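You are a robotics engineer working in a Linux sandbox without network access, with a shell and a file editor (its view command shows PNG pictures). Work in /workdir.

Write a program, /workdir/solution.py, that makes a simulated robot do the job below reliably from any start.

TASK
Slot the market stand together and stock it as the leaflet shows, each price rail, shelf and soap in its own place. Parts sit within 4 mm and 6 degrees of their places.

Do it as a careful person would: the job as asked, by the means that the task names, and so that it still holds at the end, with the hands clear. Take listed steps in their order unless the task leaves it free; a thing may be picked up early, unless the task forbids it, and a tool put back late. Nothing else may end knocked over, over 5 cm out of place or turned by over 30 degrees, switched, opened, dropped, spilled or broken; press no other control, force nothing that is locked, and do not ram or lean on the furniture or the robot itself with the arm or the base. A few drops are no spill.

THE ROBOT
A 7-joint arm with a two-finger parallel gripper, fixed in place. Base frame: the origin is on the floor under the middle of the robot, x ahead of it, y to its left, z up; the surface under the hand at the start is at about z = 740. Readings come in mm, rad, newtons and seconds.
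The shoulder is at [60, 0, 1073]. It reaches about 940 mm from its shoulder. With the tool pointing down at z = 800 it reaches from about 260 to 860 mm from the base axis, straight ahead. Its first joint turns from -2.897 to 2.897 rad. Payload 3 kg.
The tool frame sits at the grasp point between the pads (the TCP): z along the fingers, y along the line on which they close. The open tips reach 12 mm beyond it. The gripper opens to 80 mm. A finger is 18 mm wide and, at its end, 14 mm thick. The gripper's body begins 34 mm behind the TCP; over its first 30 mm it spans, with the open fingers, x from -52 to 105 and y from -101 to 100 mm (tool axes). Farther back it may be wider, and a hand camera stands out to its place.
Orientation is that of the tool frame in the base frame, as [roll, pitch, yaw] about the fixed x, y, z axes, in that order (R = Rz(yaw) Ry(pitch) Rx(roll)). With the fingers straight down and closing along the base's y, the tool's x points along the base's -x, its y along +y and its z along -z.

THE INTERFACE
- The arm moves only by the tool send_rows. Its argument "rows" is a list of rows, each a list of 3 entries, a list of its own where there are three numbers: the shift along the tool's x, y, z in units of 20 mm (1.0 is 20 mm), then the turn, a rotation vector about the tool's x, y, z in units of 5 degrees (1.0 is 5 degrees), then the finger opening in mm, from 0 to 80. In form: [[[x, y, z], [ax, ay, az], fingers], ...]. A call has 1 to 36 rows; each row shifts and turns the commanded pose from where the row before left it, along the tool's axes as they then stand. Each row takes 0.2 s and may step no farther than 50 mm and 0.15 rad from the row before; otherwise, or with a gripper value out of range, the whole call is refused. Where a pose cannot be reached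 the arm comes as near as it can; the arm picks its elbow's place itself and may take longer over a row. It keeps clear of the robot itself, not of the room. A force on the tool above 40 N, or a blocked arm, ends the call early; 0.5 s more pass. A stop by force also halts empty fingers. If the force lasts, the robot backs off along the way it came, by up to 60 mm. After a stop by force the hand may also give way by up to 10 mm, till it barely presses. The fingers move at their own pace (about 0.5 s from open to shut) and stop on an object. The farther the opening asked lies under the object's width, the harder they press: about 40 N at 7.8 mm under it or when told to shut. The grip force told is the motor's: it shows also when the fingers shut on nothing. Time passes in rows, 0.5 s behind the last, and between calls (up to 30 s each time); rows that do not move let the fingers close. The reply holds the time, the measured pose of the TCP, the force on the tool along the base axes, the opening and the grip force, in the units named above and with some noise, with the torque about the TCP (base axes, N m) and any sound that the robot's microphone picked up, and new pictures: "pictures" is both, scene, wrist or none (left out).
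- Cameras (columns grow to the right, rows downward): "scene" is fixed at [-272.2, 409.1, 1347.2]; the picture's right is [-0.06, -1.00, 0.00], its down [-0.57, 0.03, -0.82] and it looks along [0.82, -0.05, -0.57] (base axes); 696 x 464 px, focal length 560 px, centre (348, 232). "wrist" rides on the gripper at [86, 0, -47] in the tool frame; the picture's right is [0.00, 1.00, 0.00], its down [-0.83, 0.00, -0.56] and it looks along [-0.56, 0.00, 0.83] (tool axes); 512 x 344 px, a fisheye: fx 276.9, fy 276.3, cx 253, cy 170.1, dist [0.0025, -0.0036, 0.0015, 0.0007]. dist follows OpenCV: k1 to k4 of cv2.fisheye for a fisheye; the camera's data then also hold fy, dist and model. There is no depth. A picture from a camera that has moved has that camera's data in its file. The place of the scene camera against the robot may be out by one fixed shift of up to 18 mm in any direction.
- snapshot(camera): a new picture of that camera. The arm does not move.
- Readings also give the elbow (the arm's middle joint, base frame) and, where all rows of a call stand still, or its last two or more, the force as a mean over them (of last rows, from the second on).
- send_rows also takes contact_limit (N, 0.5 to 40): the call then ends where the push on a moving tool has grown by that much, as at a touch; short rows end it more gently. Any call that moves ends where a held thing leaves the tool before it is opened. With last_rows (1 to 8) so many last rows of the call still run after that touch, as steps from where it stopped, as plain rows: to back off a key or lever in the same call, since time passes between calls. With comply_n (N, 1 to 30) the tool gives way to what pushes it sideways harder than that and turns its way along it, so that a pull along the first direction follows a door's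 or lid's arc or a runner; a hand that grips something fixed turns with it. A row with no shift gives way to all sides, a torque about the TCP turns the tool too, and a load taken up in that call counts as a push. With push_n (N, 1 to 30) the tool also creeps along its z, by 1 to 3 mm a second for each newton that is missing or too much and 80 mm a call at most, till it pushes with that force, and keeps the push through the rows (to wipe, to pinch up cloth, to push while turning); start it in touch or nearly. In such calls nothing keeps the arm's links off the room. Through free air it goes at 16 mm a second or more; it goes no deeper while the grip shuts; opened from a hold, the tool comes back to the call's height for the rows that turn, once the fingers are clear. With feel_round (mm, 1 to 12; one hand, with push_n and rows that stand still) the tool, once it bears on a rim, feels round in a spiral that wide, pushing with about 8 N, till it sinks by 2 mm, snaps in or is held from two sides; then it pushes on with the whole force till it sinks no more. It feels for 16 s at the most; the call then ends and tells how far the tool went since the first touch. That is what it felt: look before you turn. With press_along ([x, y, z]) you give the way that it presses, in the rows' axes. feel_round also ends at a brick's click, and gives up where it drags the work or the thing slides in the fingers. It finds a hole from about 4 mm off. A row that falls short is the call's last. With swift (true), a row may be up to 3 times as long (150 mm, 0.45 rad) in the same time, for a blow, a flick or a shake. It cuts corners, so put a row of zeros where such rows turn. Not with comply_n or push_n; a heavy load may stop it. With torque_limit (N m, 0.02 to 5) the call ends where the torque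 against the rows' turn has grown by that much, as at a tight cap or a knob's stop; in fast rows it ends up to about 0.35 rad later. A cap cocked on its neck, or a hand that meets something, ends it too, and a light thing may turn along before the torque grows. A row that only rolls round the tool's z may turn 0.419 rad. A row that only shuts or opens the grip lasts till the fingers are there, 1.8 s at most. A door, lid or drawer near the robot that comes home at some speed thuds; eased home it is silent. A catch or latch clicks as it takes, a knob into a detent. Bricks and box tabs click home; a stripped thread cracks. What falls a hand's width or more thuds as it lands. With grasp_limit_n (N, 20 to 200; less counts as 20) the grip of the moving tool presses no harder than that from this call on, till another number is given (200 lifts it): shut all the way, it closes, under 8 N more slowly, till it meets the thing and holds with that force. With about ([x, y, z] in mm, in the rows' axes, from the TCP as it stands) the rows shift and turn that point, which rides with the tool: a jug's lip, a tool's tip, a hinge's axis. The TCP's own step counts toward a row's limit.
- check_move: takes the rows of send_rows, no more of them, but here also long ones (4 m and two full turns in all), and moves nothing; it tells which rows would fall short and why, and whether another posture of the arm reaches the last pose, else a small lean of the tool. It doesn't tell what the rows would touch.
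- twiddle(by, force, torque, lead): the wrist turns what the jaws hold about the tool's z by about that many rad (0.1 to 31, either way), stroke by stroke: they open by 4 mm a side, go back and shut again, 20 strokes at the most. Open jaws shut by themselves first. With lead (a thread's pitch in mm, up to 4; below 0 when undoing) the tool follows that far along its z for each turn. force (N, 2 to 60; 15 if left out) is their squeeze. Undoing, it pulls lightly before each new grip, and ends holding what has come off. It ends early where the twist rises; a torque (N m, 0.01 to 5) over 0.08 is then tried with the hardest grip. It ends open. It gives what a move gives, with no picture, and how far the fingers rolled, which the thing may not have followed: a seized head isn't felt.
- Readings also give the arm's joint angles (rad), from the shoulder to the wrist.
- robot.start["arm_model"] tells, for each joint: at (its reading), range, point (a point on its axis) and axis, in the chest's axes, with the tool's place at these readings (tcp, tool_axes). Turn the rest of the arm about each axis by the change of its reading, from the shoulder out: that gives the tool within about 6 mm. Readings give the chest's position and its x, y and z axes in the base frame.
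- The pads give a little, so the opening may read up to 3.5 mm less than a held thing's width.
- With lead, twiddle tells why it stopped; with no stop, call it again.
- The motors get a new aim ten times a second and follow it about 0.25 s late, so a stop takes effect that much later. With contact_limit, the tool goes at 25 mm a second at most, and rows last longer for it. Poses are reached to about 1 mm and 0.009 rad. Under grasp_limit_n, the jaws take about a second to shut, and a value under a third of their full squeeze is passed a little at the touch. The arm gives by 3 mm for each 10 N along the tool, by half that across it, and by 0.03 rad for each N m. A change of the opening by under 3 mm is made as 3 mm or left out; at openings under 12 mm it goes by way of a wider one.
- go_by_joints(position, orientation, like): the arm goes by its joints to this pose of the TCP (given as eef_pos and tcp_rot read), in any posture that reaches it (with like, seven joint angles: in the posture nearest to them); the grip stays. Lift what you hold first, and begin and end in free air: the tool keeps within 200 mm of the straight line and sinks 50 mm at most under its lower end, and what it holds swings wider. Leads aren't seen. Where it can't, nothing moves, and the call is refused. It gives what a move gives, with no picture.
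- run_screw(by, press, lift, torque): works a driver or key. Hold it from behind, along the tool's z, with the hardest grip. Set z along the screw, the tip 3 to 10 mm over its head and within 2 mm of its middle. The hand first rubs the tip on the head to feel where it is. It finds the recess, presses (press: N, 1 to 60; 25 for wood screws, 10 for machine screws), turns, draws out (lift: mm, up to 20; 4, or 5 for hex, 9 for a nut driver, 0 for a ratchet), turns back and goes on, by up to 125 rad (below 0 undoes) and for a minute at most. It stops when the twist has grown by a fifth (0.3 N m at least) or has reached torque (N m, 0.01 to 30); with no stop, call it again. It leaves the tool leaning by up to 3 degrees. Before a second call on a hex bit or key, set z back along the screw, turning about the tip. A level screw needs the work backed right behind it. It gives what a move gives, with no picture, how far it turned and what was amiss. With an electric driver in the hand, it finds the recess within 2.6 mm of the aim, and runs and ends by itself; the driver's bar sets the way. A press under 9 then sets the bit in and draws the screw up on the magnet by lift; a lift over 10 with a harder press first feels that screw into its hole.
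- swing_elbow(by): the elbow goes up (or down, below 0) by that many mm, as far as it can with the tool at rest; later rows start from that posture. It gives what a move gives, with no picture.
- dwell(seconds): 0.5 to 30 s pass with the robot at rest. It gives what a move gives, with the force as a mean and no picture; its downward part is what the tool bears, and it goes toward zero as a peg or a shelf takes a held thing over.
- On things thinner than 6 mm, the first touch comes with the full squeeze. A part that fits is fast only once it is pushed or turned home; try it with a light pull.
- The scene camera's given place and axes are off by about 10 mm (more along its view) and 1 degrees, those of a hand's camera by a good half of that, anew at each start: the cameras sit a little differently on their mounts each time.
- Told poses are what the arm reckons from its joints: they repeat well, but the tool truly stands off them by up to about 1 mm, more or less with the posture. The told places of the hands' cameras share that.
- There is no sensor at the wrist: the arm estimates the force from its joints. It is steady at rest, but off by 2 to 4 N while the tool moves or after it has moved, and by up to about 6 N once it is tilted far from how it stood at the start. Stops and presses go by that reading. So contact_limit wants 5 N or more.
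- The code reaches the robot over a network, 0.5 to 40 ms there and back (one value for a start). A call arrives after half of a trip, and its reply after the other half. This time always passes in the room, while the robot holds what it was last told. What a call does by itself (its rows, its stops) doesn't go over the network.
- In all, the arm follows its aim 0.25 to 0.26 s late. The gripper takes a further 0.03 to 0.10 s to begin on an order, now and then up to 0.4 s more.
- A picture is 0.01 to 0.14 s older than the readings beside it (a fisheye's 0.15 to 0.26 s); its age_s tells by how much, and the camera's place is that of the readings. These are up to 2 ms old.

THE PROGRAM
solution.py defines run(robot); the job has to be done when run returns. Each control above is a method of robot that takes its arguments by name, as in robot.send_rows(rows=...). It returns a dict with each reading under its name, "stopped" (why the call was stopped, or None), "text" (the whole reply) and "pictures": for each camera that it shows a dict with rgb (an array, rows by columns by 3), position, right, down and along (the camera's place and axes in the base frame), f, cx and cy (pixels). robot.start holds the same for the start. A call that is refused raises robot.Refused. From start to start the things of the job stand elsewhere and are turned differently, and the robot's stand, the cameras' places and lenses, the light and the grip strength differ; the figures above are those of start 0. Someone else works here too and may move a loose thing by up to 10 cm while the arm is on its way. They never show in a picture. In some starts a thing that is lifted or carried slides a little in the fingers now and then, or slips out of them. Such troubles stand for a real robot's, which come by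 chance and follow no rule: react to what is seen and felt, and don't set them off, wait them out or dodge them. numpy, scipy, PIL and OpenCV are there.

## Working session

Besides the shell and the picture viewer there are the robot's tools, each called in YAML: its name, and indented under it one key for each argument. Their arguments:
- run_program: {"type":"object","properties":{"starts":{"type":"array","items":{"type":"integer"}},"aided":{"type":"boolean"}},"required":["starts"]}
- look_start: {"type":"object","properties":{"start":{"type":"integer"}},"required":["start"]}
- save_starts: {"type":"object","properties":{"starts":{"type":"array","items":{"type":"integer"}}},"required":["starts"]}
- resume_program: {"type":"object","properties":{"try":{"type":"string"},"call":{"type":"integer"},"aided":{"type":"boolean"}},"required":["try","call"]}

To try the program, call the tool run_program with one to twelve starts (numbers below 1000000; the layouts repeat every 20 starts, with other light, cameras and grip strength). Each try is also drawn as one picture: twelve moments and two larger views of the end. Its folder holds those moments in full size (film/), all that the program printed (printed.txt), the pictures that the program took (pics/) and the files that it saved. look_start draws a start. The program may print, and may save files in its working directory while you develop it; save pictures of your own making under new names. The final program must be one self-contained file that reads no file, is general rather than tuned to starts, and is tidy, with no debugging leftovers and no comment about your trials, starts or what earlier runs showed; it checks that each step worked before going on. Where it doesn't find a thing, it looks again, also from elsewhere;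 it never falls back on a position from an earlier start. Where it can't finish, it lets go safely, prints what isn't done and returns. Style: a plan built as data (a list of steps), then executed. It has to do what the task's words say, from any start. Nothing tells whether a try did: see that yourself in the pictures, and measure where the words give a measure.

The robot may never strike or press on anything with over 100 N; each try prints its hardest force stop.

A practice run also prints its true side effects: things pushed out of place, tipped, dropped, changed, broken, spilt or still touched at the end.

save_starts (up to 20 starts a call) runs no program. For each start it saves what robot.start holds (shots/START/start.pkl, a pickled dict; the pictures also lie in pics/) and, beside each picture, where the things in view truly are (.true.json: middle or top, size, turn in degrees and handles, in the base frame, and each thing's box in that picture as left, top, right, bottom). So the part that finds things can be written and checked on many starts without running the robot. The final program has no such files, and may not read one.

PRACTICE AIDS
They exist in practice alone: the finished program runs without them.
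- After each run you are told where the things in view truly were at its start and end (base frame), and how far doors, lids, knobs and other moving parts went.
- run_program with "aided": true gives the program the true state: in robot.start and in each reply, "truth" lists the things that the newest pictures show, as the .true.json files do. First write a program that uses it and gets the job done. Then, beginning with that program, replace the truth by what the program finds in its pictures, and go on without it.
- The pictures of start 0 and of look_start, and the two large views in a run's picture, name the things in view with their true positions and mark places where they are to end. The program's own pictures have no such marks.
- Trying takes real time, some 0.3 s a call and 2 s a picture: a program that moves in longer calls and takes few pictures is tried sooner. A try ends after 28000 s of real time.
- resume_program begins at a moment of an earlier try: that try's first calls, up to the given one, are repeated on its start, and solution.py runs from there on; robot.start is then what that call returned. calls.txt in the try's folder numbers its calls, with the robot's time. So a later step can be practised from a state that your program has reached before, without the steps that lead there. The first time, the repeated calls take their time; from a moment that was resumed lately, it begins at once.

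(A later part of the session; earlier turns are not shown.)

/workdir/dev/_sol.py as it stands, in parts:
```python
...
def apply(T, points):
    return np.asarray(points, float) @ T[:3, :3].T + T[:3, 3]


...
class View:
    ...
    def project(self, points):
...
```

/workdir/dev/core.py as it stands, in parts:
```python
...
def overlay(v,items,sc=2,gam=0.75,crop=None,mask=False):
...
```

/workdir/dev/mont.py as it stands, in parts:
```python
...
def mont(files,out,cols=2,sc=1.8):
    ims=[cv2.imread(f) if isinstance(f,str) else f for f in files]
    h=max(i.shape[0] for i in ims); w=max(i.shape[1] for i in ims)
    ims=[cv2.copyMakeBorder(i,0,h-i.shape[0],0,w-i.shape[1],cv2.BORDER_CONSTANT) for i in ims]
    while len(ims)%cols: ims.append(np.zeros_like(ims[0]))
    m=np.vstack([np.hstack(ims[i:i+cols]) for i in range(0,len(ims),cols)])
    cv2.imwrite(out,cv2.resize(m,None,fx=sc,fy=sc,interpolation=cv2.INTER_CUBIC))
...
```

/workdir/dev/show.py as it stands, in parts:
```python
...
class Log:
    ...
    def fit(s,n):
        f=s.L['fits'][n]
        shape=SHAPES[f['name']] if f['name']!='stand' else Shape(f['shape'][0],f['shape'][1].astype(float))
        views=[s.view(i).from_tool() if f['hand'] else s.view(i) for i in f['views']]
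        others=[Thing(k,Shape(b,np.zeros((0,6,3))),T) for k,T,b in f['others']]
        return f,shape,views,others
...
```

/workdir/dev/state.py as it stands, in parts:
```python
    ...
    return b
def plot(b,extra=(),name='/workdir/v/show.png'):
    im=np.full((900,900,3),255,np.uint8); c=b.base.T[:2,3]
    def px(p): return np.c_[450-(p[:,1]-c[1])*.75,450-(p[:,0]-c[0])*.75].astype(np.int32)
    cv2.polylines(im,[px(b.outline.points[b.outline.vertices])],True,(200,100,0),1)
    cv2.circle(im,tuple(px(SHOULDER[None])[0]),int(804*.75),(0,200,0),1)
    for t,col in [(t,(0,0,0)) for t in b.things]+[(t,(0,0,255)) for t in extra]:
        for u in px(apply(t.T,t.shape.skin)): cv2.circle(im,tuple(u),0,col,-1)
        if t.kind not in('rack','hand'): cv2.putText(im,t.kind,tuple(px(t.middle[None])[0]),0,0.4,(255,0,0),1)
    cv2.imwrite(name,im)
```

run_program:
  starts: [25,33,34,35,36,37,38,39,29,40,41,42]

```text
start 25: the program ran to its end; ended at 1164 s after 890 calls; force stops 0; side effects: none; picture: runs/012_start25/film.png
truly, at the start (base frame, mm): stand base middle [533.0, 413.0, 750.0], turned -46.0 degrees; stepped side panel middle [705.0, 282.0, 839.0], turned -47.0 degrees; stepped side panel middle [740.0, 244.0, 839.0], turned -47.0 degrees; price rail middle [611.0, 79.0, 761.0], turned -53.0 degrees; price rail middle [638.0, 99.0, 761.0], turned -53.0 degrees; price rail middle [585.0, 59.0, 761.0], turned -53.0 degrees; arched sign middle [664.0, 119.0, 784.0], turned -53.0 degrees; tin shelf middle [335.0, 615.0, 758.0], turned -44.0 degrees; soap shelf middle [390.0, 673.0, 758.0], turned -44.0 degrees; candle shelf middle [280.0, 557.0, 758.0], turned -44.0 degrees; balm tin middle [140.0, 558.0, 751.0], turned -47.0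 degrees; guest soap middle [182.0, 525.0, 763.0], turned 138.0 degrees; balm tin middle [187.0, 424.0, 751.0], turned -25.0 degrees; guest soap middle [294.0, 453.0, 763.0], turned 163.0 degrees; balm tin middle [138.0, 473.0, 751.0], turned -26.0 degrees; guest soap middle [268.0, 360.0, 763.0], turned 3.0 degrees
truly, at the end (base frame, mm): stand base middle [531.0, 408.0, 750.0], turned -46.0 degrees; stepped side panel middle [463.0, 476.0, 840.0], turned -46.0 degrees; stepped side panel middle [598.0, 339.0, 840.0], turned -46.0 degrees; price rail middle [473.0, 351.0, 779.0], turned -46.0 degrees; price rail middle [510.0, 388.0, 819.0], turned -46.0 degrees; price rail middle [547.0, 424.0, 859.0], turned -46.0 degrees; arched sign middle [586.0, 462.0, 941.0], turned -46.0 degrees; tin shelf middle [485.0, 362.0, 800.0], turned -46.0 degrees; soap shelf middle [521.0, 398.0, 840.0], turned -46.0 degrees; candle shelf middle [559.0, 435.0, 880.0], turned -45.0 degrees; balm tin middle [444.0, 406.0, 811.0], turned -122.0 degrees; guest soap middle [480.0, 441.0, 863.0], turned 134.0 degrees; balm tin middle [528.0, 319.0, 811.0], turned -130.0 degrees; guest soap middle [522.0, 398.0, 863.0], turned 134.0 degrees; balm tin middle [485.0, 363.0, 811.0], turned -54.0 degrees; guest soap middle [564.0, 355.0, 863.0], turned -45.0 degrees
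[82] The panel doesn't sit right.
[587] green soap: the fingers missed the green soap
[599] green soap: the green soap isn't where it was
[784] tin: the tin isn't where it was
[890] The stand is built and stocked.
done 17/17 calls 890 pics 158 real 1969s

start 33: the program ran to its end; ended at 521 s after 360 calls; force stops 0; side effects: none; picture: runs/012_start33/film.png
truly, at the start (base frame, mm): stand base middle [552.0, 489.0, 750.0], turned -50.0 degrees; stepped side panel middle [756.0, 391.0, 839.0], turned -26.0 degrees; stepped side panel middle [803.0, 369.0, 839.0], turned -26.0 degrees; price rail middle [671.0, 180.0, 761.0], turned -44.0 degrees; price rail middle [694.0, 204.0, 761.0], turned -44.0 degrees; price rail middle [648.0, 156.0, 761.0], turned -44.0 degrees; arched sign middle [717.0, 228.0, 784.0], turned -44.0 degrees; tin shelf middle [337.0, 661.0, 758.0], turned -41.0 degrees; soap shelf middle [389.0, 721.0, 758.0], turned -41.0 degrees; candle shelf middle [285.0, 600.0, 758.0], turned -41.0 degrees; balm tin middle [152.0, 538.0, 751.0], turned 102.0 degrees; guest soap middle [332.0, 335.0, 763.0], turned 108.0 degrees; balm tin middle [229.0, 521.0, 751.0], turned 148.0 degrees; guest soap middle [319.0, 448.0, 763.0], turned 58.0 degrees; balm tin middle [386.0, 412.0, 751.0], turned 99.0 degrees; guest soap middle [403.0, 328.0, 763.0], turned 48.0 degrees
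truly, at the end (base frame, mm): stand base middle [548.0, 488.0, 750.0], turned -53.0 degrees; stepped side panel middle [490.0, 565.0, 840.0], turned -53.0 degrees; stepped side panel middle [606.0, 412.0, 840.0], turned -53.0 degrees; price rail middle [484.0, 439.0, 779.0], turned -53.0 degrees; price rail middle [525.0, 471.0, 819.0], turned -53.0 degrees; price rail middle [566.0, 503.0, 859.0], turned -53.0 degrees; arched sign middle [803.0, 429.0, 800.0], turned -115.0 degrees; tin shelf middle [463.0, 396.0, 754.0], turned -53.0 degrees; soap shelf middle [389.0, 721.0, 758.0], turned -41.0 degrees; candle shelf middle [285.0, 600.0, 758.0], turned -41.0 degrees; balm tin middle [152.0, 538.0, 751.0], turned 102.0 degrees; guest soap middle [332.0, 335.0, 763.0], turned 108.0 degrees; balm tin middle [229.0, 521.0, 751.0], turned 148.0 degrees; guest soap middle [319.0, 448.0, 763.0], turned 58.0 degrees; balm tin middle [386.0, 412.0, 751.0], turned 99.0 degrees; guest soap middle [403.0, 328.0, 763.0], turned 48.0 degrees
[285] tin shelf: it has slipped out of the fingers
[310] tin shelf: the tin shelf isn't where it was
[319] tin shelf: the tin shelf isn't where it was
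[328] tin shelf: the tin shelf isn't where it was
[337] tin shelf: the tin shelf isn't where it was
[346] tin shelf: the tin shelf isn't where it was
[355] tin shelf: the tin shelf isn't where it was
[356] Giving up: the tin shelf can't be put in place
[360] Not done: tin shelf (lowest tabs), soap shelf (middle tabs), candle shelf (top tabs), sign (posts), candle (pocket 1 of the top shelf), candle (pocket 2 of the top shelf), green soap (pocket 1 of the middle shelf), pink soap (pocket 2 of the middle shelf), blue soap (pocket 3 of the middle shelf), tin (pocket 1 of the lowest shelf), tin (pocket 2 of the lowest shelf), tin (pocket 3 of the lowest shelf)
done 5/17 calls 360 pics 65 real 1071s

start 34: the program ran to its end; ended at 1224 s after 901 calls; force stops 0; side effects: none; picture: runs/012_start34/film.png
truly, at the start (base frame, mm): stand base middle [511.0, 445.0, 750.0], turned -52.0 degrees; stepped side panel middle [678.0, 323.0, 839.0], turned -54.0 degrees; stepped side panel middle [709.0, 281.0, 839.0], turned -54.0 degrees; price rail middle [585.0, 106.0, 761.0], turned -53.0 degrees; price rail middle [612.0, 126.0, 761.0], turned -53.0 degrees; price rail middle [558.0, 86.0, 761.0], turned -53.0 degrees; arched sign middle [638.0, 145.0, 784.0], turned -53.0 degrees; tin shelf middle [367.0, 692.0, 758.0], turned -49.0 degrees; soap shelf middle [427.0, 745.0, 758.0], turned -49.0 degrees; candle shelf middle [307.0, 639.0, 758.0], turned -49.0 degrees; balm tin middle [214.0, 621.0, 751.0], turned -143.0 degrees; guest soap middle [373.0, 334.0, 763.0], turned 17.0 degrees; balm tin middle [224.0, 524.0, 751.0], turned -81.0 degrees; guest soap middle [310.0, 284.0, 763.0], turned 155.0 degrees; balm tin middle [328.0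, 378.0, 751.0], turned -61.0 degrees; guest soap middle [263.0, 406.0, 763.0], turned -70.0 degrees
truly, at the end (base frame, mm): stand base middle [513.0, 447.0, 750.0], turned -51.0 degrees; stepped side panel middle [573.0, 372.0, 840.0], turned -51.0 degrees; stepped side panel middle [453.0, 522.0, 840.0], turned -51.0 degrees; price rail middle [450.0, 397.0, 779.0], turned -51.0 degrees; price rail middle [491.0, 429.0, 819.0], turned -51.0 degrees; price rail middle [531.0, 461.0, 859.0], turned -51.0 degrees; arched sign middle [574.0, 496.0, 941.0], turned -51.0 degrees; tin shelf middle [463.0, 407.0, 800.0], turned -52.0 degrees; soap shelf middle [503.0, 439.0, 840.0], turned -51.0 degrees; candle shelf middle [544.0, 472.0, 880.0], turned -51.0 degrees; balm tin middle [501.0, 360.0, 811.0], turned -165.0 degrees; guest soap middle [466.0, 485.0, 863.0], turned -51.0 degrees; balm tin middle [426.0, 454.0, 811.0], turned -148.0 degrees; guest soap middle [503.0, 440.0, 863.0], turned 129.0 degrees; balm tin middle [464.0, 407.0, 811.0], turned -106.0 degrees; guest soap middle [540.0, 391.0, 863.0], turned -51.0 degrees
[250] candle rail: it has slipped out of the fingers
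[271] candle rail: the candle rail isn't where it was
[285] candle rail: the candle rail isn't where it was
[299] candle rail: the candle rail isn't where it was
[313] candle rail: the candle rail isn't where it was
[327] candle rail: the candle rail isn't where it was
[901] The stand is built and stocked.
done 17/17 calls 901 pics 157 real 1921s

start 35: the program ran to its end; ended at 1181 s after 868 calls; force stops 0; side effects: none; picture: runs/012_start35/film.png
truly, at the start (base frame, mm): stand base middle [619.0, 481.0, 750.0], turned -44.0 degrees; stepped side panel middle [770.0, 322.0, 839.0], turned -72.0 degrees; stepped side panel middle [787.0, 273.0, 839.0], turned -72.0 degrees; price rail middle [637.0, 102.0, 761.0], turned -45.0 degrees; price rail middle [660.0, 125.0, 761.0], turned -45.0 degrees; price rail middle [614.0, 79.0, 761.0], turned -45.0 degrees; arched sign middle [684.0, 149.0, 784.0], turned -45.0 degrees; tin shelf middle [390.0, 639.0, 758.0], turned -42.0 degrees; soap shelf middle [444.0, 698.0, 758.0], turned -42.0 degrees; candle shelf middle [336.0, 579.0, 758.0], turned -42.0 degrees; balm tin middle [202.0, 524.0, 751.0], turned -56.0 degrees; guest soap middle [421.0, 443.0, 763.0], turned -9.0 degrees; balm tin middle [476.0, 370.0, 751.0], turned 175.0 degrees; guest soap middle [269.0, 744.0, 763.0], turned 114.0 degrees; balm tin middle [372.0, 394.0, 751.0], turned -104.0 degrees; guest soap middle [305.0, 424.0, 763.0], turned 111.0 degrees
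truly, at the end (base frame, mm): stand base middle [599.0, 451.0, 750.0], turned -45.0 degrees; stepped side panel middle [667.0, 384.0, 840.0], turned -45.0 degrees; stepped side panel middle [531.0, 519.0, 840.0], turned -45.0 degrees; price rail middle [542.0, 394.0, 779.0], turned -45.0 degrees; price rail middle [579.0, 431.0, 819.0], turned -45.0 degrees; price rail middle [615.0, 468.0, 859.0], turned -45.0 degrees; arched sign middle [654.0, 507.0, 941.0], turned -45.0 degrees; tin shelf middle [553.0, 406.0, 800.0], turned -45.0 degrees; soap shelf middle [590.0, 442.0, 840.0], turned -45.0 degrees; candle shelf middle [626.0, 479.0, 880.0], turned -45.0 degrees; balm tin middle [553.0, 406.0, 811.0], turned -130.0 degrees; guest soap middle [548.0, 485.0, 863.0], turned 135.0 degrees; balm tin middle [596.0, 365.0, 811.0], turned 175.0 degrees; guest soap middle [591.0, 443.0, 863.0], turned 135.0 degrees; balm tin middle [511.0, 449.0, 811.0], turned -151.0 degrees; guest soap middle [633.0, 401.0, 863.0], turned 135.0 degrees
[505] candle: the candle isn't where it was
[806] tin: the tin isn't where it was
[815] tin: the tin isn't where it was
[868] The stand is built and stocked.
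done 17/17 calls 868 pics 149 real 2022s

start 36: the program ran to its end; ended at 1057 s after 787 calls; force stops 0; side effects: none; picture: runs/012_start36/film.png
truly, at the start (base frame, mm): stand base middle [696.0, 331.0, 750.0], turned -46.0 degrees; stepped side panel middle [882.0, 243.0, 839.0], turned -49.0 degrees; stepped side panel middle [916.0, 203.0, 839.0], turned -49.0 degrees; price rail middle [794.0, 21.0, 761.0], turned -53.0 degrees; price rail middle [821.0, 41.0, 761.0], turned -53.0 degrees; price rail middle [768.0, 1.0, 761.0], turned -53.0 degrees; arched sign middle [847.0, 61.0, 784.0], turned -53.0 degrees; tin shelf middle [491.0, 565.0, 758.0], turned -44.0 degrees; soap shelf middle [546.0, 622.0, 758.0], turned -44.0 degrees; candle shelf middle [435.0, 507.0, 758.0], turned -44.0 degrees; balm tin middle [464.0, 227.0, 751.0], turned 29.0 degrees; guest soap middle [622.0, 182.0, 763.0], turned -152.0 degrees; balm tin middle [301.0, 413.0, 751.0], turned -162.0 degrees; guest soap middle [454.0, 314.0, 763.0], turned 111.0 degrees; balm tin middle [395.0, 376.0, 751.0], turned 71.0 degrees; guest soap middle [542.0, 233.0, 763.0], turned -84.0 degrees
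truly, at the end (base frame, mm): stand base middle [696.0, 331.0, 750.0], turned -45.0 degrees; stepped side panel middle [628.0, 399.0, 840.0], turned -45.0 degrees; stepped side panel middle [763.0, 263.0, 840.0], turned -45.0 degrees; price rail middle [638.0, 274.0, 779.0], turned -45.0 degrees; price rail middle [675.0, 311.0, 819.0], turned -45.0 degrees; price rail middle [712.0, 347.0, 859.0], turned -45.0 degrees; arched sign middle [751.0, 386.0, 941.0], turned -45.0 degrees; tin shelf middle [649.0, 285.0, 800.0], turned -45.0 degrees; soap shelf middle [685.0, 322.0, 840.0], turned -45.0 degrees; candle shelf middle [724.0, 359.0, 880.0], turned -45.0 degrees; balm tin middle [648.0, 284.0, 811.0], turned -15.0 degrees; guest soap middle [644.0, 364.0, 863.0], turned 135.0 degrees; balm tin middle [692.0, 242.0, 811.0], turned 123.0 degrees; guest soap middle [685.0, 323.0, 863.0], turned 135.0 degrees; balm tin middle [607.0, 328.0, 811.0], turned 25.0 degrees; guest soap middle [727.0, 280.0, 863.0], turned -45.0 degrees
[787] The stand is built and stocked.
done 17/17 calls 787 pics 137 real 1896s

start 37: the program ran to its end; ended at 1216 s after 883 calls; force stops 0; side effects: none; picture: runs/012_start37/film.png
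truly, at the start (base frame, mm): stand base middle [435.0, 544.0, 750.0], turned -129.0 degrees; stepped side panel middle [646.0, 405.0, 839.0], turned -41.0 degrees; stepped side panel middle [685.0, 372.0, 839.0], turned -41.0 degrees; price rail middle [512.0, 199.0, 761.0], turned -40.0 degrees; price rail middle [533.0, 225.0, 761.0], turned -40.0 degrees; price rail middle [491.0, 174.0, 761.0], turned -40.0 degrees; arched sign middle [554.0, 250.0, 784.0], turned -40.0 degrees; tin shelf middle [267.0, 752.0, 758.0], turned -43.0 degrees; soap shelf middle [321.0, 810.0, 758.0], turned -43.0 degrees; candle shelf middle [212.0, 694.0, 758.0], turned -43.0 degrees; balm tin middle [54.0, 635.0, 751.0], turned -22.0 degrees; guest soap middle [249.0, 369.0, 763.0], turned -48.0 degrees; balm tin middle [21.0, 580.0, 751.0], turned 123.0 degrees; guest soap middle [330.0, 333.0, 763.0], turned -172.0 degrees; balm tin middle [203.0, 552.0, 751.0], turned 48.0 degrees; guest soap middle [189.0, 454.0, 763.0], turned 35.0 degrees
truly, at the end (base frame, mm): stand base middle [441.0, 538.0, 750.0], turned -129.0 degrees; stepped side panel middle [381.0, 463.0, 840.0], turned 51.0 degrees; stepped side panel middle [500.0, 613.0, 840.0], turned 51.0 degrees; price rail middle [504.0, 487.0, 779.0], turned 51.0 degrees; price rail middle [463.0, 520.0, 819.0], turned 51.0 degrees; price rail middle [423.0, 553.0, 859.0], turned 52.0 degrees; arched sign middle [380.0, 587.0, 941.0], turned 52.0 degrees; tin shelf middle [491.0, 497.0, 800.0], turned 52.0 degrees; soap shelf middle [451.0, 530.0, 840.0], turned 51.0 degrees; candle shelf middle [410.0, 563.0, 880.0], turned -128.0 degrees; balm tin middle [453.0, 450.0, 811.0], turned 27.0 degrees; guest soap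 middle [413.0, 483.0, 863.0], turned 51.0 degrees; balm tin middle [490.0, 496.0, 811.0], turned 130.0 degrees; guest soap middle [450.0, 530.0, 863.0], turned -129.0 degrees; balm tin middle [526.0, 545.0, 811.0], turned 153.0 degrees; guest soap middle [489.0, 577.0, 863.0], turned 51.0 degrees
[803] The tin doesn't sit right.
[819] tin: the tin isn't where it was
[883] The stand is built and stocked.
done 17/17 calls 883 pics 157 real 1961s

start 38: the program ran to its end; ended at 320 s after 177 calls; force stops 0; side effects: none; picture: runs/012_start38/film.png
truly, at the start (base frame, mm): stand base middle [783.0, -132.0, 750.0], turned 2.0 degrees; stepped side panel middle [799.0, -384.0, 839.0], turned -118.0 degrees; stepped side panel middle [775.0, -430.0, 839.0], turned -118.0 degrees; price rail middle [569.0, -447.0, 761.0], turned -89.0 degrees; price rail middle [602.0, -447.0, 761.0], turned -89.0 degrees; price rail middle [536.0, -447.0, 761.0], turned -89.0 degrees; arched sign middle [635.0, -446.0, 784.0], turned -89.0 degrees; tin shelf middle [800.0, 113.0, 758.0], turned -92.0 degrees; soap shelf middle [880.0, 111.0, 758.0], turned -92.0 degrees; candle shelf middle [720.0, 116.0, 758.0], turned -92.0 degrees; balm tin middle [557.0, 161.0, 751.0], turned -81.0 degrees; guest soap middle [550.0, -101.0, 763.0], turned -113.0 degrees; balm tin middle [550.0, 14.0, 751.0], turned -169.0 degrees; guest soap middle [611.0, -39.0, 763.0], turned 60.0 degrees; balm tin middle [630.0, 75.0, 751.0], turned -88.0 degrees; guest soap middle [629.0, 167.0, 763.0], turned -123.0 degrees
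truly, at the end (base frame, mm): stand base middle [757.0, -134.0, 750.0], turned 2.0 degrees; stepped side panel middle [853.0, -130.0, 840.0], turned -178.0 degrees; stepped side panel middle [661.0, -138.0, 840.0], turned -178.0 degrees; price rail middle [569.0, -447.0, 761.0], turned -89.0 degrees; price rail middle [602.0, -447.0, 761.0], turned -89.0 degrees; price rail middle [536.0, -447.0, 761.0], turned -89.0 degrees; arched sign middle [635.0, -446.0, 784.0], turned -89.0 degrees; tin shelf middle [800.0, 113.0, 758.0], turned -92.0 degrees; soap shelf middle [880.0, 111.0, 758.0], turned -92.0 degrees; candle shelf middle [720.0, 116.0, 758.0], turned -92.0 degrees; balm tin middle [557.0, 161.0, 751.0], turned -81.0 degrees; guest soap middle [550.0, -101.0, 763.0], turned -113.0 degrees; balm tin middle [550.0, 14.0, 751.0], turned -169.0 degrees; guest soap middle [542.0, 88.0, 763.0], turned 180.0 degrees; balm tin middle [630.0, 75.0, 751.0], turned -88.0 degrees; guest soap middle [629.0, 167.0, 763.0], turned -123.0 degrees
[166] tin rail: the sign can't be set aside
[167] tin rail: the sign can't be set aside
[168] tin rail: the sign can't be set aside
[169] tin rail: the sign can't be set aside
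[170] tin rail: the sign can't be set aside
[171] tin rail: the sign can't be set aside
[172] tin rail: the sign can't be set aside
[173] Giving up: the tin rail can't be put in place
[177] Not done: tin rail (lowest slots), soap rail (middle slots), candle rail (top slots), tin shelf (lowest tabs), soap shelf (middle tabs), candle shelf (top tabs), sign (posts), candle (pocket 1 of the top shelf), candle (pocket 2 of the top shelf), green soap (pocket 1 of the middle shelf), pink soap (pocket 2 of the middle shelf), blue soap (pocket 3 of the middle shelf), tin (pocket 1 of the lowest shelf), tin (pocket 2 of the lowest shelf), tin (pocket 3 of the lowest shelf)
done 2/17 calls 177 pics 28 real 845s

start 39: the program ran to its end; ended at 1105 s after 781 calls; force stops 0; side effects: none; picture: runs/012_start39/film.png
truly, at the start (base frame, mm): stand base middle [540.0, 526.0, 750.0], turned -41.0 degrees; stepped side panel middle [738.0, 451.0, 839.0], turned -38.0 degrees; stepped side panel middle [779.0, 419.0, 839.0], turned -38.0 degrees; price rail middle [638.0, 213.0, 761.0], turned -47.0 degrees; price rail middle [662.0, 236.0, 761.0], turned -47.0 degrees; price rail middle [614.0, 190.0, 761.0], turned -47.0 degrees; arched sign middle [686.0, 258.0, 784.0], turned -47.0 degrees; tin shelf middle [347.0, 740.0, 758.0], turned -41.0 degrees; soap shelf middle [400.0, 800.0, 758.0], turned -41.0 degrees; candle shelf middle [295.0, 680.0, 758.0], turned -41.0 degrees; balm tin middle [330.0, 443.0, 751.0], turned 24.0 degrees; guest soap middle [358.0, 497.0, 763.0], turned -36.0 degrees; balm tin middle [196.0, 663.0, 751.0], turned 26.0 degrees; guest soap middle [267.0, 504.0, 763.0], turned -152.0 degrees; balm tin middle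 [325.0, 548.0, 751.0], turned -28.0 degrees; guest soap middle [387.0, 386.0, 763.0], turned 161.0 degrees
truly, at the end (base frame, mm): stand base middle [533.0, 516.0, 750.0], turned -41.0 degrees; stepped side panel middle [459.0, 578.0, 840.0], turned -41.0 degrees; stepped side panel middle [605.0, 453.0, 840.0], turned -41.0 degrees; price rail middle [480.0, 455.0, 779.0], turned -41.0 degrees; price rail middle [513.0, 494.0, 819.0], turned -41.0 degrees; price rail middle [547.0, 533.0, 859.0], turned -41.0 degrees; arched sign middle [583.0, 575.0, 941.0], turned -41.0 degrees; tin shelf middle [490.0, 466.0, 800.0], turned -41.0 degrees; soap shelf middle [524.0, 506.0, 840.0], turned -41.0 degrees; candle shelf middle [558.0, 545.0, 880.0], turned -41.0 degrees; balm tin middle [443.0, 506.0, 811.0], turned -7.0 degrees; guest soap middle [479.0, 546.0, 863.0], turned -41.0 degrees; balm tin middle [445.0, 509.0, 833.0], turned 16.0 degrees; guest soap middle [525.0, 507.0, 863.0], turned 139.0 degrees; balm tin middle [274.0, 620.0, 751.0], turned -29.0 degrees; guest soap middle [570.0, 468.0, 863.0], turned 139.0 degrees
[726] The tin doesn't sit right.
[771] The tin doesn't sit right.
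[771] tin: the tin can't be reached
[772] tin: the tin can't be reached
[773] tin: the tin can't be reached
[774] tin: the tin can't be reached
[775] tin: the tin can't be reached
[776] tin: the tin can't be reached
[777] Giving up: the tin can't be put in place
[781] Not done: tin (pocket 1 of the lowest shelf), tin (pocket 2 of the lowest shelf), tin (pocket 3 of the lowest shelf)
done 14/17 calls 781 pics 133 real 1894s

start 29: the program ran to its end; ended at 1036 s after 789 calls; force stops 0; side effects: none; picture: runs/012_start29/film.png
truly, at the start (base frame, mm): stand base middle [496.0, 421.0, 750.0], turned 115.0 degrees; stepped side panel middle [669.0, 266.0, 839.0], turned -60.0 degrees; stepped side panel middle [694.0, 221.0, 839.0], turned -60.0 degrees; price rail middle [555.0, 75.0, 761.0], turned -46.0 degrees; price rail middle [579.0, 98.0, 761.0], turned -46.0 degrees; price rail middle [532.0, 52.0, 761.0], turned -46.0 degrees; arched sign middle [603.0, 121.0, 784.0], turned -46.0 degrees; tin shelf middle [273.0, 601.0, 758.0], turned -45.0 degrees; soap shelf middle [329.0, 658.0, 758.0], turned -45.0 degrees; candle shelf middle [217.0, 544.0, 758.0], turned -45.0 degrees; balm tin middle [145.0, 512.0, 751.0], turned -123.0 degrees; guest soap middle [244.0, 322.0, 763.0], turned -57.0 degrees; balm tin middle [162.0, 391.0, 751.0], turned -86.0 degrees; guest soap middle [177.0, 720.0, 763.0], turned 71.0 degrees; balm tin middle [257.0, 388.0, 751.0], turned 131.0 degrees; guest soap middle [417.0, 163.0, 763.0], turned -77.0 degrees
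truly, at the end (base frame, mm): stand base middle [497.0, 422.0, 750.0], turned 114.0 degrees; stepped side panel middle [536.0, 335.0, 840.0], turned -66.0 degrees; stepped side panel middle [459.0, 510.0, 840.0], turned -66.0 degrees; price rail middle [423.0, 390.0, 779.0], turned -66.0 degrees; price rail middle [471.0, 411.0, 819.0], turned -66.0 degrees; price rail middle [518.0, 432.0, 859.0], turned -66.0 degrees; arched sign middle [568.0, 454.0, 941.0], turned -66.0 degrees; tin shelf middle [438.0, 396.0, 800.0], turned -67.0 degrees; soap shelf middle [485.0, 418.0, 840.0], turned -66.0 degrees; candle shelf middle [533.0, 438.0, 880.0], turned -66.0 degrees; balm tin middle [461.0, 340.0, 811.0], turned -142.0 degrees; guest soap middle [462.0, 473.0, 863.0], turned 113.0 degrees; balm tin middle [437.0, 396.0, 811.0], turned 128.0 degrees; guest soap middle [485.0, 418.0, 863.0], turned -66.0 degrees; balm tin middle [415.0, 451.0, 811.0], turned 14.0 degrees; guest soap middle [510.0, 363.0, 863.0], turned -66.0 degrees
[789] The stand is built and stocked.
done 17/17 calls 789 pics 138 real 1821s

start 40: the program ran to its end; ended at 670 s after 488 calls; force stops 0; side effects: none; picture: runs/012_start40/film.png
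truly, at the start (base frame, mm): stand base middle [605.0, 392.0, 750.0], turned -45.0 degrees; stepped side panel middle [782.0, 270.0, 839.0], turned -61.0 degrees; stepped side panel middle [808.0, 224.0, 839.0], turned -61.0 degrees; price rail middle [676.0, 65.0, 761.0], turned -51.0 degrees; price rail middle [701.0, 86.0, 761.0], turned -51.0 degrees; price rail middle [650.0, 44.0, 761.0], turned -51.0 degrees; arched sign middle [727.0, 107.0, 784.0], turned -51.0 degrees; tin shelf middle [412.0, 606.0, 758.0], turned -40.0 degrees; soap shelf middle [463.0, 668.0, 758.0], turned -40.0 degrees; candle shelf middle [361.0, 545.0, 758.0], turned -40.0 degrees; balm tin middle [222.0, 569.0, 751.0], turned -122.0 degrees; guest soap middle [513.0, 241.0, 763.0], turned 46.0 degrees; balm tin middle [288.0, 470.0, 751.0], turned -145.0 degrees; guest soap middle [321.0, 410.0, 763.0], turned -113.0 degrees; balm tin middle [402.0, 388.0, 751.0], turned 75.0 degrees; guest soap middle [437.0, 275.0, 763.0], turned 119.0 degrees
truly, at the end (base frame, mm): stand base middle [603.0, 391.0, 750.0], turned -46.0 degrees; stepped side panel middle [537.0, 461.0, 840.0], turned -46.0 degrees; stepped side panel middle [669.0, 322.0, 840.0], turned -46.0 degrees; price rail middle [544.0, 336.0, 779.0], turned -46.0 degrees; price rail middle [582.0, 371.0, 819.0], turned -46.0 degrees; price rail middle [620.0, 407.0, 859.0], turned -46.0 degrees; arched sign middle [659.0, 445.0, 941.0], turned -46.0 degrees; tin shelf middle [556.0, 347.0, 800.0], turned -46.0 degrees; soap shelf middle [594.0, 382.0, 840.0], turned -46.0 degrees; candle shelf middle [632.0, 418.0, 880.0], turned -46.0 degrees; balm tin middle [222.0, 569.0, 751.0], turned -122.0 degrees;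 guest soap middle [513.0, 241.0, 763.0], turned 46.0 degrees; balm tin middle [288.0, 470.0, 751.0], turned -145.0 degrees; guest soap middle [321.0, 410.0, 763.0], turned -113.0 degrees; balm tin middle [402.0, 388.0, 751.0], turned 75.0 degrees; guest soap middle [437.0, 275.0, 763.0], turned 119.0 degrees
[477] candle: the candle can't be reached
[478] candle: the candle can't be reached
[479] candle: the candle can't be reached
[480] candle: the candle can't be reached
[481] candle: the candle can't be reached
[482] candle: the candle can't be reached
[483] candle: the candle can't be reached
[484] Giving up: the candle can't be put in place
[488] Not done: candle (pocket 2 of the top shelf), green soap (pocket 1 of the middle shelf), pink soap (pocket 2 of the middle shelf), blue soap (pocket 3 of the middle shelf), tin (pocket 1 of the lowest shelf), tin (pocket 2 of the lowest shelf), tin (pocket 3 of the lowest shelf)
done 10/17 calls 488 pics 83 real 1274s

start 41: the program ran to its end; ended at 699 s after 496 calls; force stops 0; side effects: none; picture: runs/012_start41/film.png
truly, at the start (base frame, mm): stand base middle [557.0, 427.0, 750.0], turned -126.0 degrees; stepped side panel middle [711.0, 289.0, 839.0], turned -39.0 degrees; stepped side panel middle [751.0, 256.0, 839.0], turned -39.0 degrees; price rail middle [616.0, 65.0, 761.0], turned -45.0 degrees; price rail middle [640.0, 88.0, 761.0], turned -45.0 degrees; price rail middle [593.0, 41.0, 761.0], turned -45.0 degrees; arched sign middle [663.0, 111.0, 784.0], turned -45.0 degrees; tin shelf middle [321.0, 562.0, 758.0], turned -39.0 degrees; soap shelf middle [371.0, 624.0, 758.0], turned -39.0 degrees; candle shelf middle [271.0, 500.0, 758.0], turned -39.0 degrees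; balm tin middle [131.0, 515.0, 751.0], turned -102.0 degrees; guest soap middle [253.0, 348.0, 763.0], turned -53.0 degrees; balm tin middle [468.0, 258.0, 751.0], turned -133.0 degrees; guest soap middle [437.0, 189.0, 763.0], turned -174.0 degrees; balm tin middle [195.0, 658.0, 751.0], turned -34.0 degrees; guest soap middle [377.0, 294.0, 763.0], turned -49.0 degrees
truly, at the end (base frame, mm): stand base middle [556.0, 428.0, 750.0], turned -127.0 degrees; stepped side panel middle [614.0, 504.0, 840.0], turned -127.0 degrees; stepped side panel middle [498.0, 351.0, 840.0], turned -127.0 degrees; price rail middle [491.0, 477.0, 779.0], turned -127.0 degrees; price rail middle [533.0, 445.0, 819.0], turned -127.0 degrees; price rail middle [574.0, 413.0, 859.0], turned -127.0 degrees; arched sign middle [618.0, 381.0, 941.0], turned -127.0 degrees; tin shelf middle [504.0, 467.0, 800.0], turned -127.0 degrees; soap shelf middle [545.0, 435.0, 840.0], turned -127.0 degrees; candle shelf middle [587.0, 404.0, 880.0], turned -127.0 degrees; balm tin middle [131.0, 515.0, 751.0], turned -102.0 degrees; guest soap middle [253.0, 348.0, 763.0], turned -53.0 degrees; balm tin middle [468.0, 258.0, 751.0], turned -133.0 degrees; guest soap middle [437.0, 189.0, 763.0], turned -174.0 degrees; balm tin middle [195.0, 658.0, 751.0], turned -34.0 degrees; guest soap middle [377.0, 294.0, 763.0], turned -49.0 degrees
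[485] candle: the candle can't be reached
[486] candle: the candle can't be reached
[487] candle: the candle can't be reached
[488] candle: the candle can't be reached
[489] candle: the candle can't be reached
[490] candle: the candle can't be reached
[491] candle: the candle can't be reached
[492] Giving up: the candle can't be put in place
[496] Not done: candle (pocket 2 of the top shelf), green soap (pocket 1 of the middle shelf), pink soap (pocket 2 of the middle shelf), blue soap (pocket 3 of the middle shelf), tin (pocket 1 of the lowest shelf), tin (pocket 2 of the lowest shelf), tin (pocket 3 of the lowest shelf)
done 10/17 calls 496 pics 85 real 1293s

start 42: the program ran to its end; ended at 1095 s after 840 calls; force stops 0; side effects: none; picture: runs/012_start42/film.png
truly, at the start (base frame, mm): stand base middle [469.0, 479.0, 750.0], turned -44.0 degrees; stepped side panel middle [606.0, 372.0, 839.0], turned -50.0 degrees; stepped side panel middle [639.0, 332.0, 839.0], turned -50.0 degrees; price rail middle [558.0, 123.0, 761.0], turned -49.0 degrees; price rail middle [583.0, 145.0, 761.0], turned -49.0 degrees; price rail middle [533.0, 102.0, 761.0], turned -49.0 degrees; arched sign middle [609.0, 166.0, 784.0], turned -49.0 degrees; tin shelf middle [284.0, 667.0, 758.0], turned -50.0 degrees; soap shelf middle [346.0, 718.0, 758.0], turned -50.0 degrees; candle shelf middle [223.0, 616.0, 758.0], turned -50.0 degrees; balm tin middle [92.0, 526.0, 751.0], turned 127.0 degrees; guest soap middle [224.0, 461.0, 763.0], turned -116.0 degrees; balm tin middle [354.0, 393.0, 751.0], turned -43.0 degrees; guest soap middle [158.0, 555.0, 763.0], turned -17.0 degrees; balm tin middle [143.0, 482.0, 751.0], turned 82.0 degrees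; guest soap middle [285.0, 448.0, 763.0], turned -50.0 degrees
truly, at the end (base frame, mm): stand base middle [463.0, 480.0, 750.0], turned -44.0 degrees; stepped side panel middle [532.0, 413.0, 840.0], turned -44.0 degrees; stepped side panel middle [394.0, 548.0, 840.0], turned -44.0 degrees; price rail middle [406.0, 423.0, 779.0], turned -45.0 degrees; price rail middle [443.0, 460.0, 819.0], turned -44.0 degrees; price rail middle [479.0, 497.0, 859.0], turned -44.0 degrees; arched sign middle [518.0, 536.0, 941.0], turned -44.0 degrees; tin shelf middle [417.0, 434.0, 800.0], turned -44.0 degrees; soap shelf middle [454.0, 472.0, 840.0], turned -44.0 degrees; candle shelf middle [491.0, 508.0, 880.0], turned -44.0 degrees; balm tin middle [373.0, 476.0, 811.0], turned 53.0 degrees; guest soap middle [412.0, 514.0, 863.0], turned 135.0 degrees; balm tin middle [354.0, 393.0, 751.0], turned -43.0 degrees; guest soap middle [455.0, 472.0, 863.0], turned -44.0 degrees; balm tin middle [416.0, 434.0, 811.0], turned 7.0 degrees; guest soap middle [498.0, 430.0, 863.0], turned -44.0 degrees
[742] tin: the tin isn't where it was
[757] tin: the tin isn't where it was
[775] tin: the tin isn't where it was
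[793] tin: the tin isn't where it was
[811] tin: the tin isn't where it was
[820] tin: the tin isn't where it was
[835] tin: the tin isn't where it was
[836] Giving up: the tin can't be put in place
[840] Not done: tin (pocket 3 of the lowest shelf)
done 16/17 calls 840 pics 155 real 1811s
```

```bash
cd /workdir; cat dev/tr.sh; dev/tr.sh 012_start25 66 100 | cut -c1-190; dev/tr.sh 012_start25 575 603 | cut -c1-190
```

```text
#!/bin/bash
# tr.sh RUN from to : trace lines between call numbers
awk -v a=$2 -v b=$3 '{s=$1; gsub(/\[/,"",s); if (s+0>=a && s+0<=b) print}' /workdir/runs/$1*/trace.txt | sed -E 's/ +/ /g; s/\[ /[/g; s/-0\. /0 /g; s/([0-9])\. /\1 /g; s/\.\]/]/g; s/share //; s/moved //' | cut -c1-${4:-140}
[70 125s] fit#8 stand [v14] 0.63 n 377 [1.1 -4.6 -0.1 -0.1 0.2 0.7]
[70 125s] find_stand
[76 132s] fit#9 stand [v15,v16] 0.77 n 967 [0.3 -4.9 0.1 -0.2 0 0.6]
[76 132s] fit#10 stand [v15,v16] 0.77 n 968 [-0.3 -2.3 0.1 -0.2 0 0.2]
[76 132s] fit#11 stand [v15,v16] 0.77 n 966 [-0.5 -17.8 0.1 -0.2 0 0.1]
[76 132s] fit#12 stand [v15,v16] 0.77 n 968 [-0.6 37.9 -0.1 -0.1 0 -0.4]
[76 132s] -> find_stand Fit(T=array([[0.7 , 0.71, 0 , 530.56],
[76 132s] sits panel [v14]
[82 148s] fit#13 panel [v14,v17,v18] 0.89 n 1216 [-0.1 4.9 6.7 -3.9 0 0.1]
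[82 148s] -> sits False
[82 148s] PRINT The panel doesn't sit right.
[82 148s] attempt panel
[82 148s] missing []
[82 148s] place_base
[82 148s] take panel grip[0 39 128 0 -28 90] [462 477.7 752 -3.9 0 -45.3]
[87 156s] fit#14 panel [v19] 0.93 n 167 [-0.2 0.4 0 0 -0.1 -0.1]
[92 160s] fit#15 panel [v19,v20] 0.91 n 323 [-0.1 -0.1 0.1 0 -0.1 -0.1]
[94 164s] feel free end-goal [-0.2 0.4 0 ] F [-1.4, -3.1, -1.0]
[100 170s] grip (0, 200.0) -> 5.9 24.7 F [-1.1, -2.5, -2.2]
[575 772s] fit#106 green soap [v100,v101] 0.94 n 73 [0.1 0 0 0 0 0.2]
[576 772s] !! None | out of reach, approached as far as the arm can: row 1 (row 1: joint 1 at its end (1 is at the shoulder); short by 21.0 
[577 773s] !! None | out of reach, approached as far as the arm can: row 2 (row 2: joint 1 at its end (1 is at the shoulder); short by 4.0 m
[578 774s] !! None | out of reach, approached as far as the arm can: row 3 (row 3: joint 1 at its end (1 is at the shoulder); short by 5.0 m
[579 776s] feel free end-goal [142.2 -30.2 150.3] F [-3.2, -2.2, -2.2]
[580 776s] !! None | out of reach, approached as far as the arm can: row 1 (row 1: joint 1 at its end (1 is at the shoulder); short by 25.0 
[581 777s] !! None | out of reach, approached as far as the arm can: row 1 (row 1: joint 1 at its end (1 is at the shoulder); short by 21.0 
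[582 778s] !! None | out of reach, approached as far as the arm can: row 1 (row 1: joint 1 at its end (1 is at the shoulder); short by 21.0 
[583 778s] !! None | out of reach, approached as far as the arm can: row 1 (row 1: joint 1 at its end (1 is at the shoulder); short by 21.0 
[585 781s] grip (0, 25) -> 0.0 18.6 F [-3.3, -3.2, -1.0]
[587 783s] PRINT green soap: the fingers missed the green soap
[587 783s] recover
[588 785s] attempt green soap
[588 785s] take green soap grip[0 0 40 0 -15 90] [181.4 525.7 740 0 0 -41.6]
[591 787s] !! None | out of reach, approached as far as the arm can: row 1 (row 1: joint 1 at its end (1 is at the shoulder); short by 11.0 
[593 789s] fit#107 green soap [v102] 0.91 n 21 [0.1 0 0 0 0 -0.6]
[593 789s] find_again green soap
[594 789s] !! None | out of reach, approached as far as the arm can: row 1 (row 1: joint 1 at its end (1 is at the shoulder); short by 19.0 
[596 791s] fit#108 green soap [v103] 0.80 n 20 [-5.4 1.5 0 0 0 1.5]
[596 791s] fit#109 green soap [v103] 0.43 n 9 [0.2 -0.7 0 0 0 1.6]
[596 791s] fit#110 green soap [v103] 0.59 n 19 [-0.4 1.5 0 0 0 -4.5]
[596 791s] fit#111 green soap [v103] 0.64 n 14 [1.2 2.1 0 0 0 -6.6]
[599 796s] fit#112 green soap [v104] 0.90 n 65 [0.4 -0.1 0 0 0 -2.4]
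[599 796s] fit#113 green soap [v104] 0.68 n 49 [1.5 0.8 0 0 0 -1 ]
[599 796s] fit#114 green soap [v104] 0.62 n 45 [4.5 0.6 0 0 0 0.9]
[599 796s] fit#115 green soap [v104] 0.52 n 41 [5 -2.7 0 0 0 -0.5]
[599 796s] fit#116 green soap [v104] 0.47 n 37 [-0.9 1.5 0 0 0 0.8]
[599 796s] fit#117 green soap [v104] 0.58 n 42 [0.5 -0.2 0 0 0 -5.7]
[599 796s] PRINT green soap: the green soap isn't where it was
[599 796s] recover
[600 797s] attempt green soap
[600 797s] take green soap grip[0 0 40 0 -15 90] [182.7 525.7 740.1 0 0 -42.1]
```

```bash
cd /workdir; dev/tr.sh 012_start39 690 772 | cut -c1-170; dev/tr.sh 012_start42 730 776 | cut -c1-170
```

```text
[691 941s] feel free end-goal [-0.2 0.4 -0.1] F [0.3, 0.5, -0.3]
[697 947s] grip (0, 25) -> 34.8 22.8 F [0.1, 0.8, -1.2]
[698 949s] insert tin
[702 953s] fit#121 tin HELD [v117,v118] 0.96 n 24 [0.2 0.1 -0.1 0 -0.2 0 ]
[702 953s] fit#122 stand [v117] 0.96 n 1081 [-0.2 -0.1 0.8 0.3 0 0 ]
[706 956s] fit#123 tin HELD [v119,v120] 0.96 n 25 [0.4 0.1 -0.1 0 -1.2 0 ]
[706 956s] fit#124 stand [v119] 0.95 n 701 [-0.2 -0.4 0.5 0.2 0 0 ]
[706 956s] fit#125 stand [v119] 0.95 n 287 [-0.2 -0.7 0.4 0.1 0.1 -0.1]
[706 956s] lower [442.7 504.6 801.3 0.1 0.1 -39.9] 4.0
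[711 962s] feel free end-goal [0.1 -0.3 4.3] F [-1.4, -0.5, 5.1]
[711 962s] -> lower True
[720 972s] fit#126 stand [v121] 0.86 n 1388 [0.3 -0.3 0.5 0.1 0 -0.1]
[720 972s] sits tin [v121]
[726 982s] fit#127 tin [v121,v122,v123] 0.77 n 130 [-0.3 0.3 1.1 3.9 5.3 0.2]
[726 982s] -> sits False
[726 982s] PRINT The tin doesn't sit right.
[726 982s] attempt tin
[726 982s] take tin grip[0 0 20 0 -15 90] [196 662.3 740.4 0 0 -30 ]
[731 990s] fit#128 tin [v124] 0.88 n 49 [-0.6 -0.2 1 0.1 0 -0.1]
[736 995s] fit#129 tin [v124,v125] 0.88 n 98 [0 -0.3 0.1 0.1 0 -0.1]
[738 998s] feel free end-goal [0.1 0 0.9] F [0.7, 0.9, 0.1]
[741 1001s] grip (0, 25) -> 34.8 22.6 F [0.0, 1.1, 0.1]
[742 1003s] insert tin
[746 1009s] fit#130 tin HELD [v126,v127] 1.00 n 23 [0 0 -0.3 0 -0.1 0 ]
[746 1009s] fit#131 stand [v126] 0.95 n 974 [-0.2 -0.3 0.7 0.3 0 0.1]
[750 1012s] fit#132 tin HELD [v128,v129] 0.78 n 18 [-0.3 0.1 -0.5 0 0.3 0 ]
[750 1012s] fit#133 stand [v128] 0.90 n 704 [0 -0.5 0.4 0.2 0 0 ]
[750 1012s] fit#134 stand [v128] 0.90 n 255 [-0.2 -0.6 0.4 0 0 -0.1]
[750 1012s] lower [442.8 504.8 801.2 0 0 -39.9] 4.0
[755 1017s] feel TOUCH end-goal [-0.2 0.6 9 ] F [0.1, 1.3, -2.1]
[756 1034s] ROUND [-0.2 -0.4 -2.7] rot 1.1 17s 
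[756 1034s] -> lower True
[765 1045s] fit#135 stand [v130] 0.85 n 1315 [1.2 -0.3 0.2 0.1 0.1 -0.8]
[765 1045s] sits tin [v130]
[771 1054s] fit#136 tin [v130,v131,v132] 0.38 n 3 [5.1 0.1 0.2 -3.6 4 0.3]
[771 1054s] -> sits False
[771 1054s] PRINT The tin doesn't sit right.
[771 1054s] attempt tin
[771 1054s] make_way tin [444 505.4 800.8 0 0 -40.6]
[771 1054s] PRINT tin: the tin can't be reached
[771 1054s] recover
[772 1062s] attempt tin
[772 1062s] make_way tin [444 505.4 800.8 0 0 -40.6]
[772 1062s] PRINT tin: the tin can't be reached
[772 1062s] recover
[731 940s] -> sits True
[731 940s] attempt tin
[731 940s] take tin grip[0 0 20 0 -15 90] [355.2 394.9 741.1 0 0 -45 ]
[736 946s] fit#132 tin [v127] 0.54 n 30 [-0.4 0.1 0.1 0 0 0 ]
[736 946s] find_again tin
[739 949s] fit#133 tin [v128] 0.00 n 0 [0 0 0 0 0 0]
[739 949s] fit#134 tin [v128] 0.00 n 0 [0 0 0 0 0 0]
[739 949s] fit#135 tin [v128] 0.50 n 9 [-0.3 2.8 0 0 0 0 ]
[739 949s] fit#136 tin [v128] 0.50 n 9 [0 2.2 0 0 0 0 ]
[739 949s] fit#137 tin [v128] 0.72 n 13 [-0.6 2.4 0 0 0 0 ]
[739 949s] fit#138 tin [v128] 0.56 n 10 [-0.8 2.9 0 0 0 0 ]
[742 953s] fit#139 tin [v129] 0.73 n 41 [-1.2 0.5 0.1 0 0 0 ]
[742 953s] fit#140 tin [v129] 0.00 n 0 [0 0 0 0 0 0]
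[742 953s] fit#141 tin [v129] 0.00 n 0 [0 0 0 0 0 0]
[742 953s] fit#142 tin [v129] 0.50 n 9 [2.1 1.6 0 0 0 0 ]
[742 953s] fit#143 tin [v129] 0.46 n 6 [0.4 0.4 0 0 0 0 ]
[742 953s] fit#144 tin [v129] 0.50 n 9 [0.7 0 0 0 0 0 ]
[742 953s] PRINT tin: the tin isn't where it was
[742 953s] recover
[743 954s] attempt tin
[743 954s] take tin grip[0 0 20 0 -15 90] [355.1 394.3 741.2 0 0 -45 ]
[748 961s] fit#145 tin [v130] 0.57 n 32 [-0.7 0.3 0.3 0 0 -1.3]
[748 961s] find_again tin
[751 965s] fit#146 tin [v131] 0.00 n 0 [0 0 0 0 0 0]
[751 965s] fit#147 tin [v131] 0.00 n 0 [0 0 0 0 0 0]
[751 965s] fit#148 tin [v131] 0.59 n 33 [-1.3 -0.2 0 0 0 0 ]
[751 965s] fit#149 tin [v131] 0.61 n 11 [3.3 4 0 0 0 0 ]
[751 965s] fit#150 tin [v131] 0.53 n 9 [-1.9 4.4 0 0 0 0 ]
[751 965s] fit#151 tin [v131] 0.38 n 6 [3.1 4.3 0 0 0 0 ]
[754 969s] fit#152 tin [v132] 0.66 n 37 [-0.8 -0.3 0 0 0 0 ]
[754 969s] fit#153 tin [v132] 0.00 n 0 [0 0 0 0 0 0]
[754 969s] fit#154 tin [v132] 0.00 n 0 [0 0 0 0 0 0]
[754 969s] fit#155 tin [v132] 0.67 n 12 [0.4 0.2 0 0 0 0 ]
[754 969s] fit#156 tin [v132] 0.53 n 8 [0.4 -0.1 0 0 0 0 ]
[754 969s] fit#157 tin [v132] 0.55 n 11 [2.8 -1.4 0 0 0 0 ]
[757 975s] fit#158 tin [v133] 0.00 n 0 [0 0 0 0 0 0]
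[757 975s] fit#159 tin [v133] 0.57 n 8 [2.1 -0.1 0 0 0 0 ]
[757 975s] fit#160 tin [v133] 0.83 n 15 [-0.5 0 0 0 0 0 ]
[757 975s] fit#161 tin [v133] 0.71 n 10 [4.8 4.7 0 0 0 0 ]
[757 975s] fit#162 tin [v133] 0.25 n 4 [0.1 0.2 0 0 0 0 ]
[757 975s] fit#163 tin [v133] 0.44 n 7 [0.2 0.2 0 0 0 0 ]
[757 975s] PRINT tin: the tin isn't where it was
[757 975s] recover
[758 976s] attempt tin
[758 976s] find_kit []
[761 981s] fit#164 tin [v134] 0.86 n 37 [-1.9 -0.1 0 0 0 0 ]
[761 981s] fit#165 tin [v134] 0.00 n 0 [0 0 0 0 0 0]
[761 981s] fit#166 tin [v134] 0.00 n 0 [0 0 0 0 0 0]
[761 981s] fit#167 tin [v134] 1.00 n 3 [1.5 4.5 0 0 0 0 ]
[761 981s] fit#168 tin [v134] 0.75 n 3 [-0.1 -0.3 0 0 0 0 ]
[761 981s] fit#169 tin [v134] 0.00 n 0 [0 0 0 0 0 0]
[761 981s] take tin grip[0 0 20 0 -15 90] [354.5 394.8 741.1 0 0 -45 ]
[766 988s] fit#170 tin [v135] 0.54 n 30 [0.3 -0.7 0.1 0 0 0 ]
[766 988s] find_again tin
[769 992s] fit#171 tin [v136] 0.00 n 0 [0 0 0 0 0 0]
[769 992s] fit#172 tin [v136] 0.00 n 0 [0 0 0 0 0 0]
[769 992s] fit#173 tin [v136] 0.68 n 38 [0.2 0.7 0 0 0 0 ]
[769 992s] fit#174 tin [v136] 0.44 n 8 [0.6 2.6 0 0 0 0 ]
[769 992s] fit#175 tin [v136] 0.65 n 11 [-1.9 3.2 0 0 0 0 ]
[769 992s] fit#176 tin [v136] 0.19 n 3 [2.5 3.4 0 0 0 0 ]
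[772 996s] fit#177 tin [v137] 0.64 n 36 [-1.1 0.8 0 0 0 0 ]
[772 996s] fit#178 tin [v137] 0.00 n 0 [0 0 0 0 0 0]
[772 996s] fit#179 tin [v137] 0.00 n 0 [0 0 0 0 0 0]
[772 996s] fit#180 tin [v137] 0.35 n 7 [1.9 1.3 0 0 0 0 ]
[772 996s] fit#181 tin [v137] 0.83 n 10 [1.1 3 0 0 0 0 ]
[772 996s] fit#182 tin [v137] 0.42 n 8 [0.3 0.3 0 0 0 0 ]
[775 1002s] fit#183 tin [v138] 0.00 n 0 [0 0 0 0 0 0]
[775 1002s] fit#184 tin [v138] 0.67 n 8 [2.6 -0.5 0 0 0 0 ]
[775 1002s] fit#185 tin [v138] 0.90 n 9 [5 4.7 0 0 0 0 ]
[775 1002s] fit#186 tin [v138] 0.50 n 9 [0.1 1 0 0 0 0 ]
[775 1002s] fit#187 tin [v138] 1.00 n 10 [4.4 4.4 0 0 0 0 ]
[775 1002s] fit#188 tin [v138] 0.00 n 0 [0 0 0 0 0 0]
[775 1002s] PRINT tin: the tin isn't where it was
[775 1002s] recover
[776 1003s] attempt tin
[776 1003s] find_kit []
```

```bash
cd /workdir; cat > dev/crop.py <<'EOF'
"""python dev/crop.py RUN:FIT[:viewindex] ... -> v/show.png, crops centred on the fitted thing (raw | overlay)"""
from state import *
ims=[]; Gs={}; cols=4; raw=True
for a in sys.argv[1:]:
    if a.startswith('c='): cols=int(a[2:]); continue
    if a=='noraw': raw=False; continue
    run,n,*i=a.split(':'); G=Gs.setdefault(run,None) or Log(run); Gs[run]=G
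    f,shape,views,others=G.fit(int(n)); v=views[int(i[0]) if i else -1]
    uv=v.project(apply(f['T'],shape.skin)); c=(uv.min(0)+uv.max(0))/2; h=int(max(abs(uv-c).max()*1.3,22))
    sc=max(1,int(round(160/h)))
    for items in ([[]] if raw else [])+[[(shape,f['T'],others)]]:
        im=overlay(v,items,sc=sc); im=cv2.copyMakeBorder(im,2000,2000,2000,2000,0)
        x,y=(c*sc+2000).astype(int); im=cv2.resize(im[y-h*sc:y+h*sc,x-h*sc:x+h*sc],(320,320),interpolation=cv2.INTER_AREA)
        cv2.putText(im,a[-10:],(3,14),0,0.5,(0,255,255),1); ims.append(im)
mont(ims,'/workdir/v/show.png',min(cols,len(ims)),1)
EOF
python dev/crop.py 012_start42:132 012_start42:148 012_start39:127:0 012_start39:127:1 012_start39:127:2 012_start39:123:0
```

```text
(no output)
```

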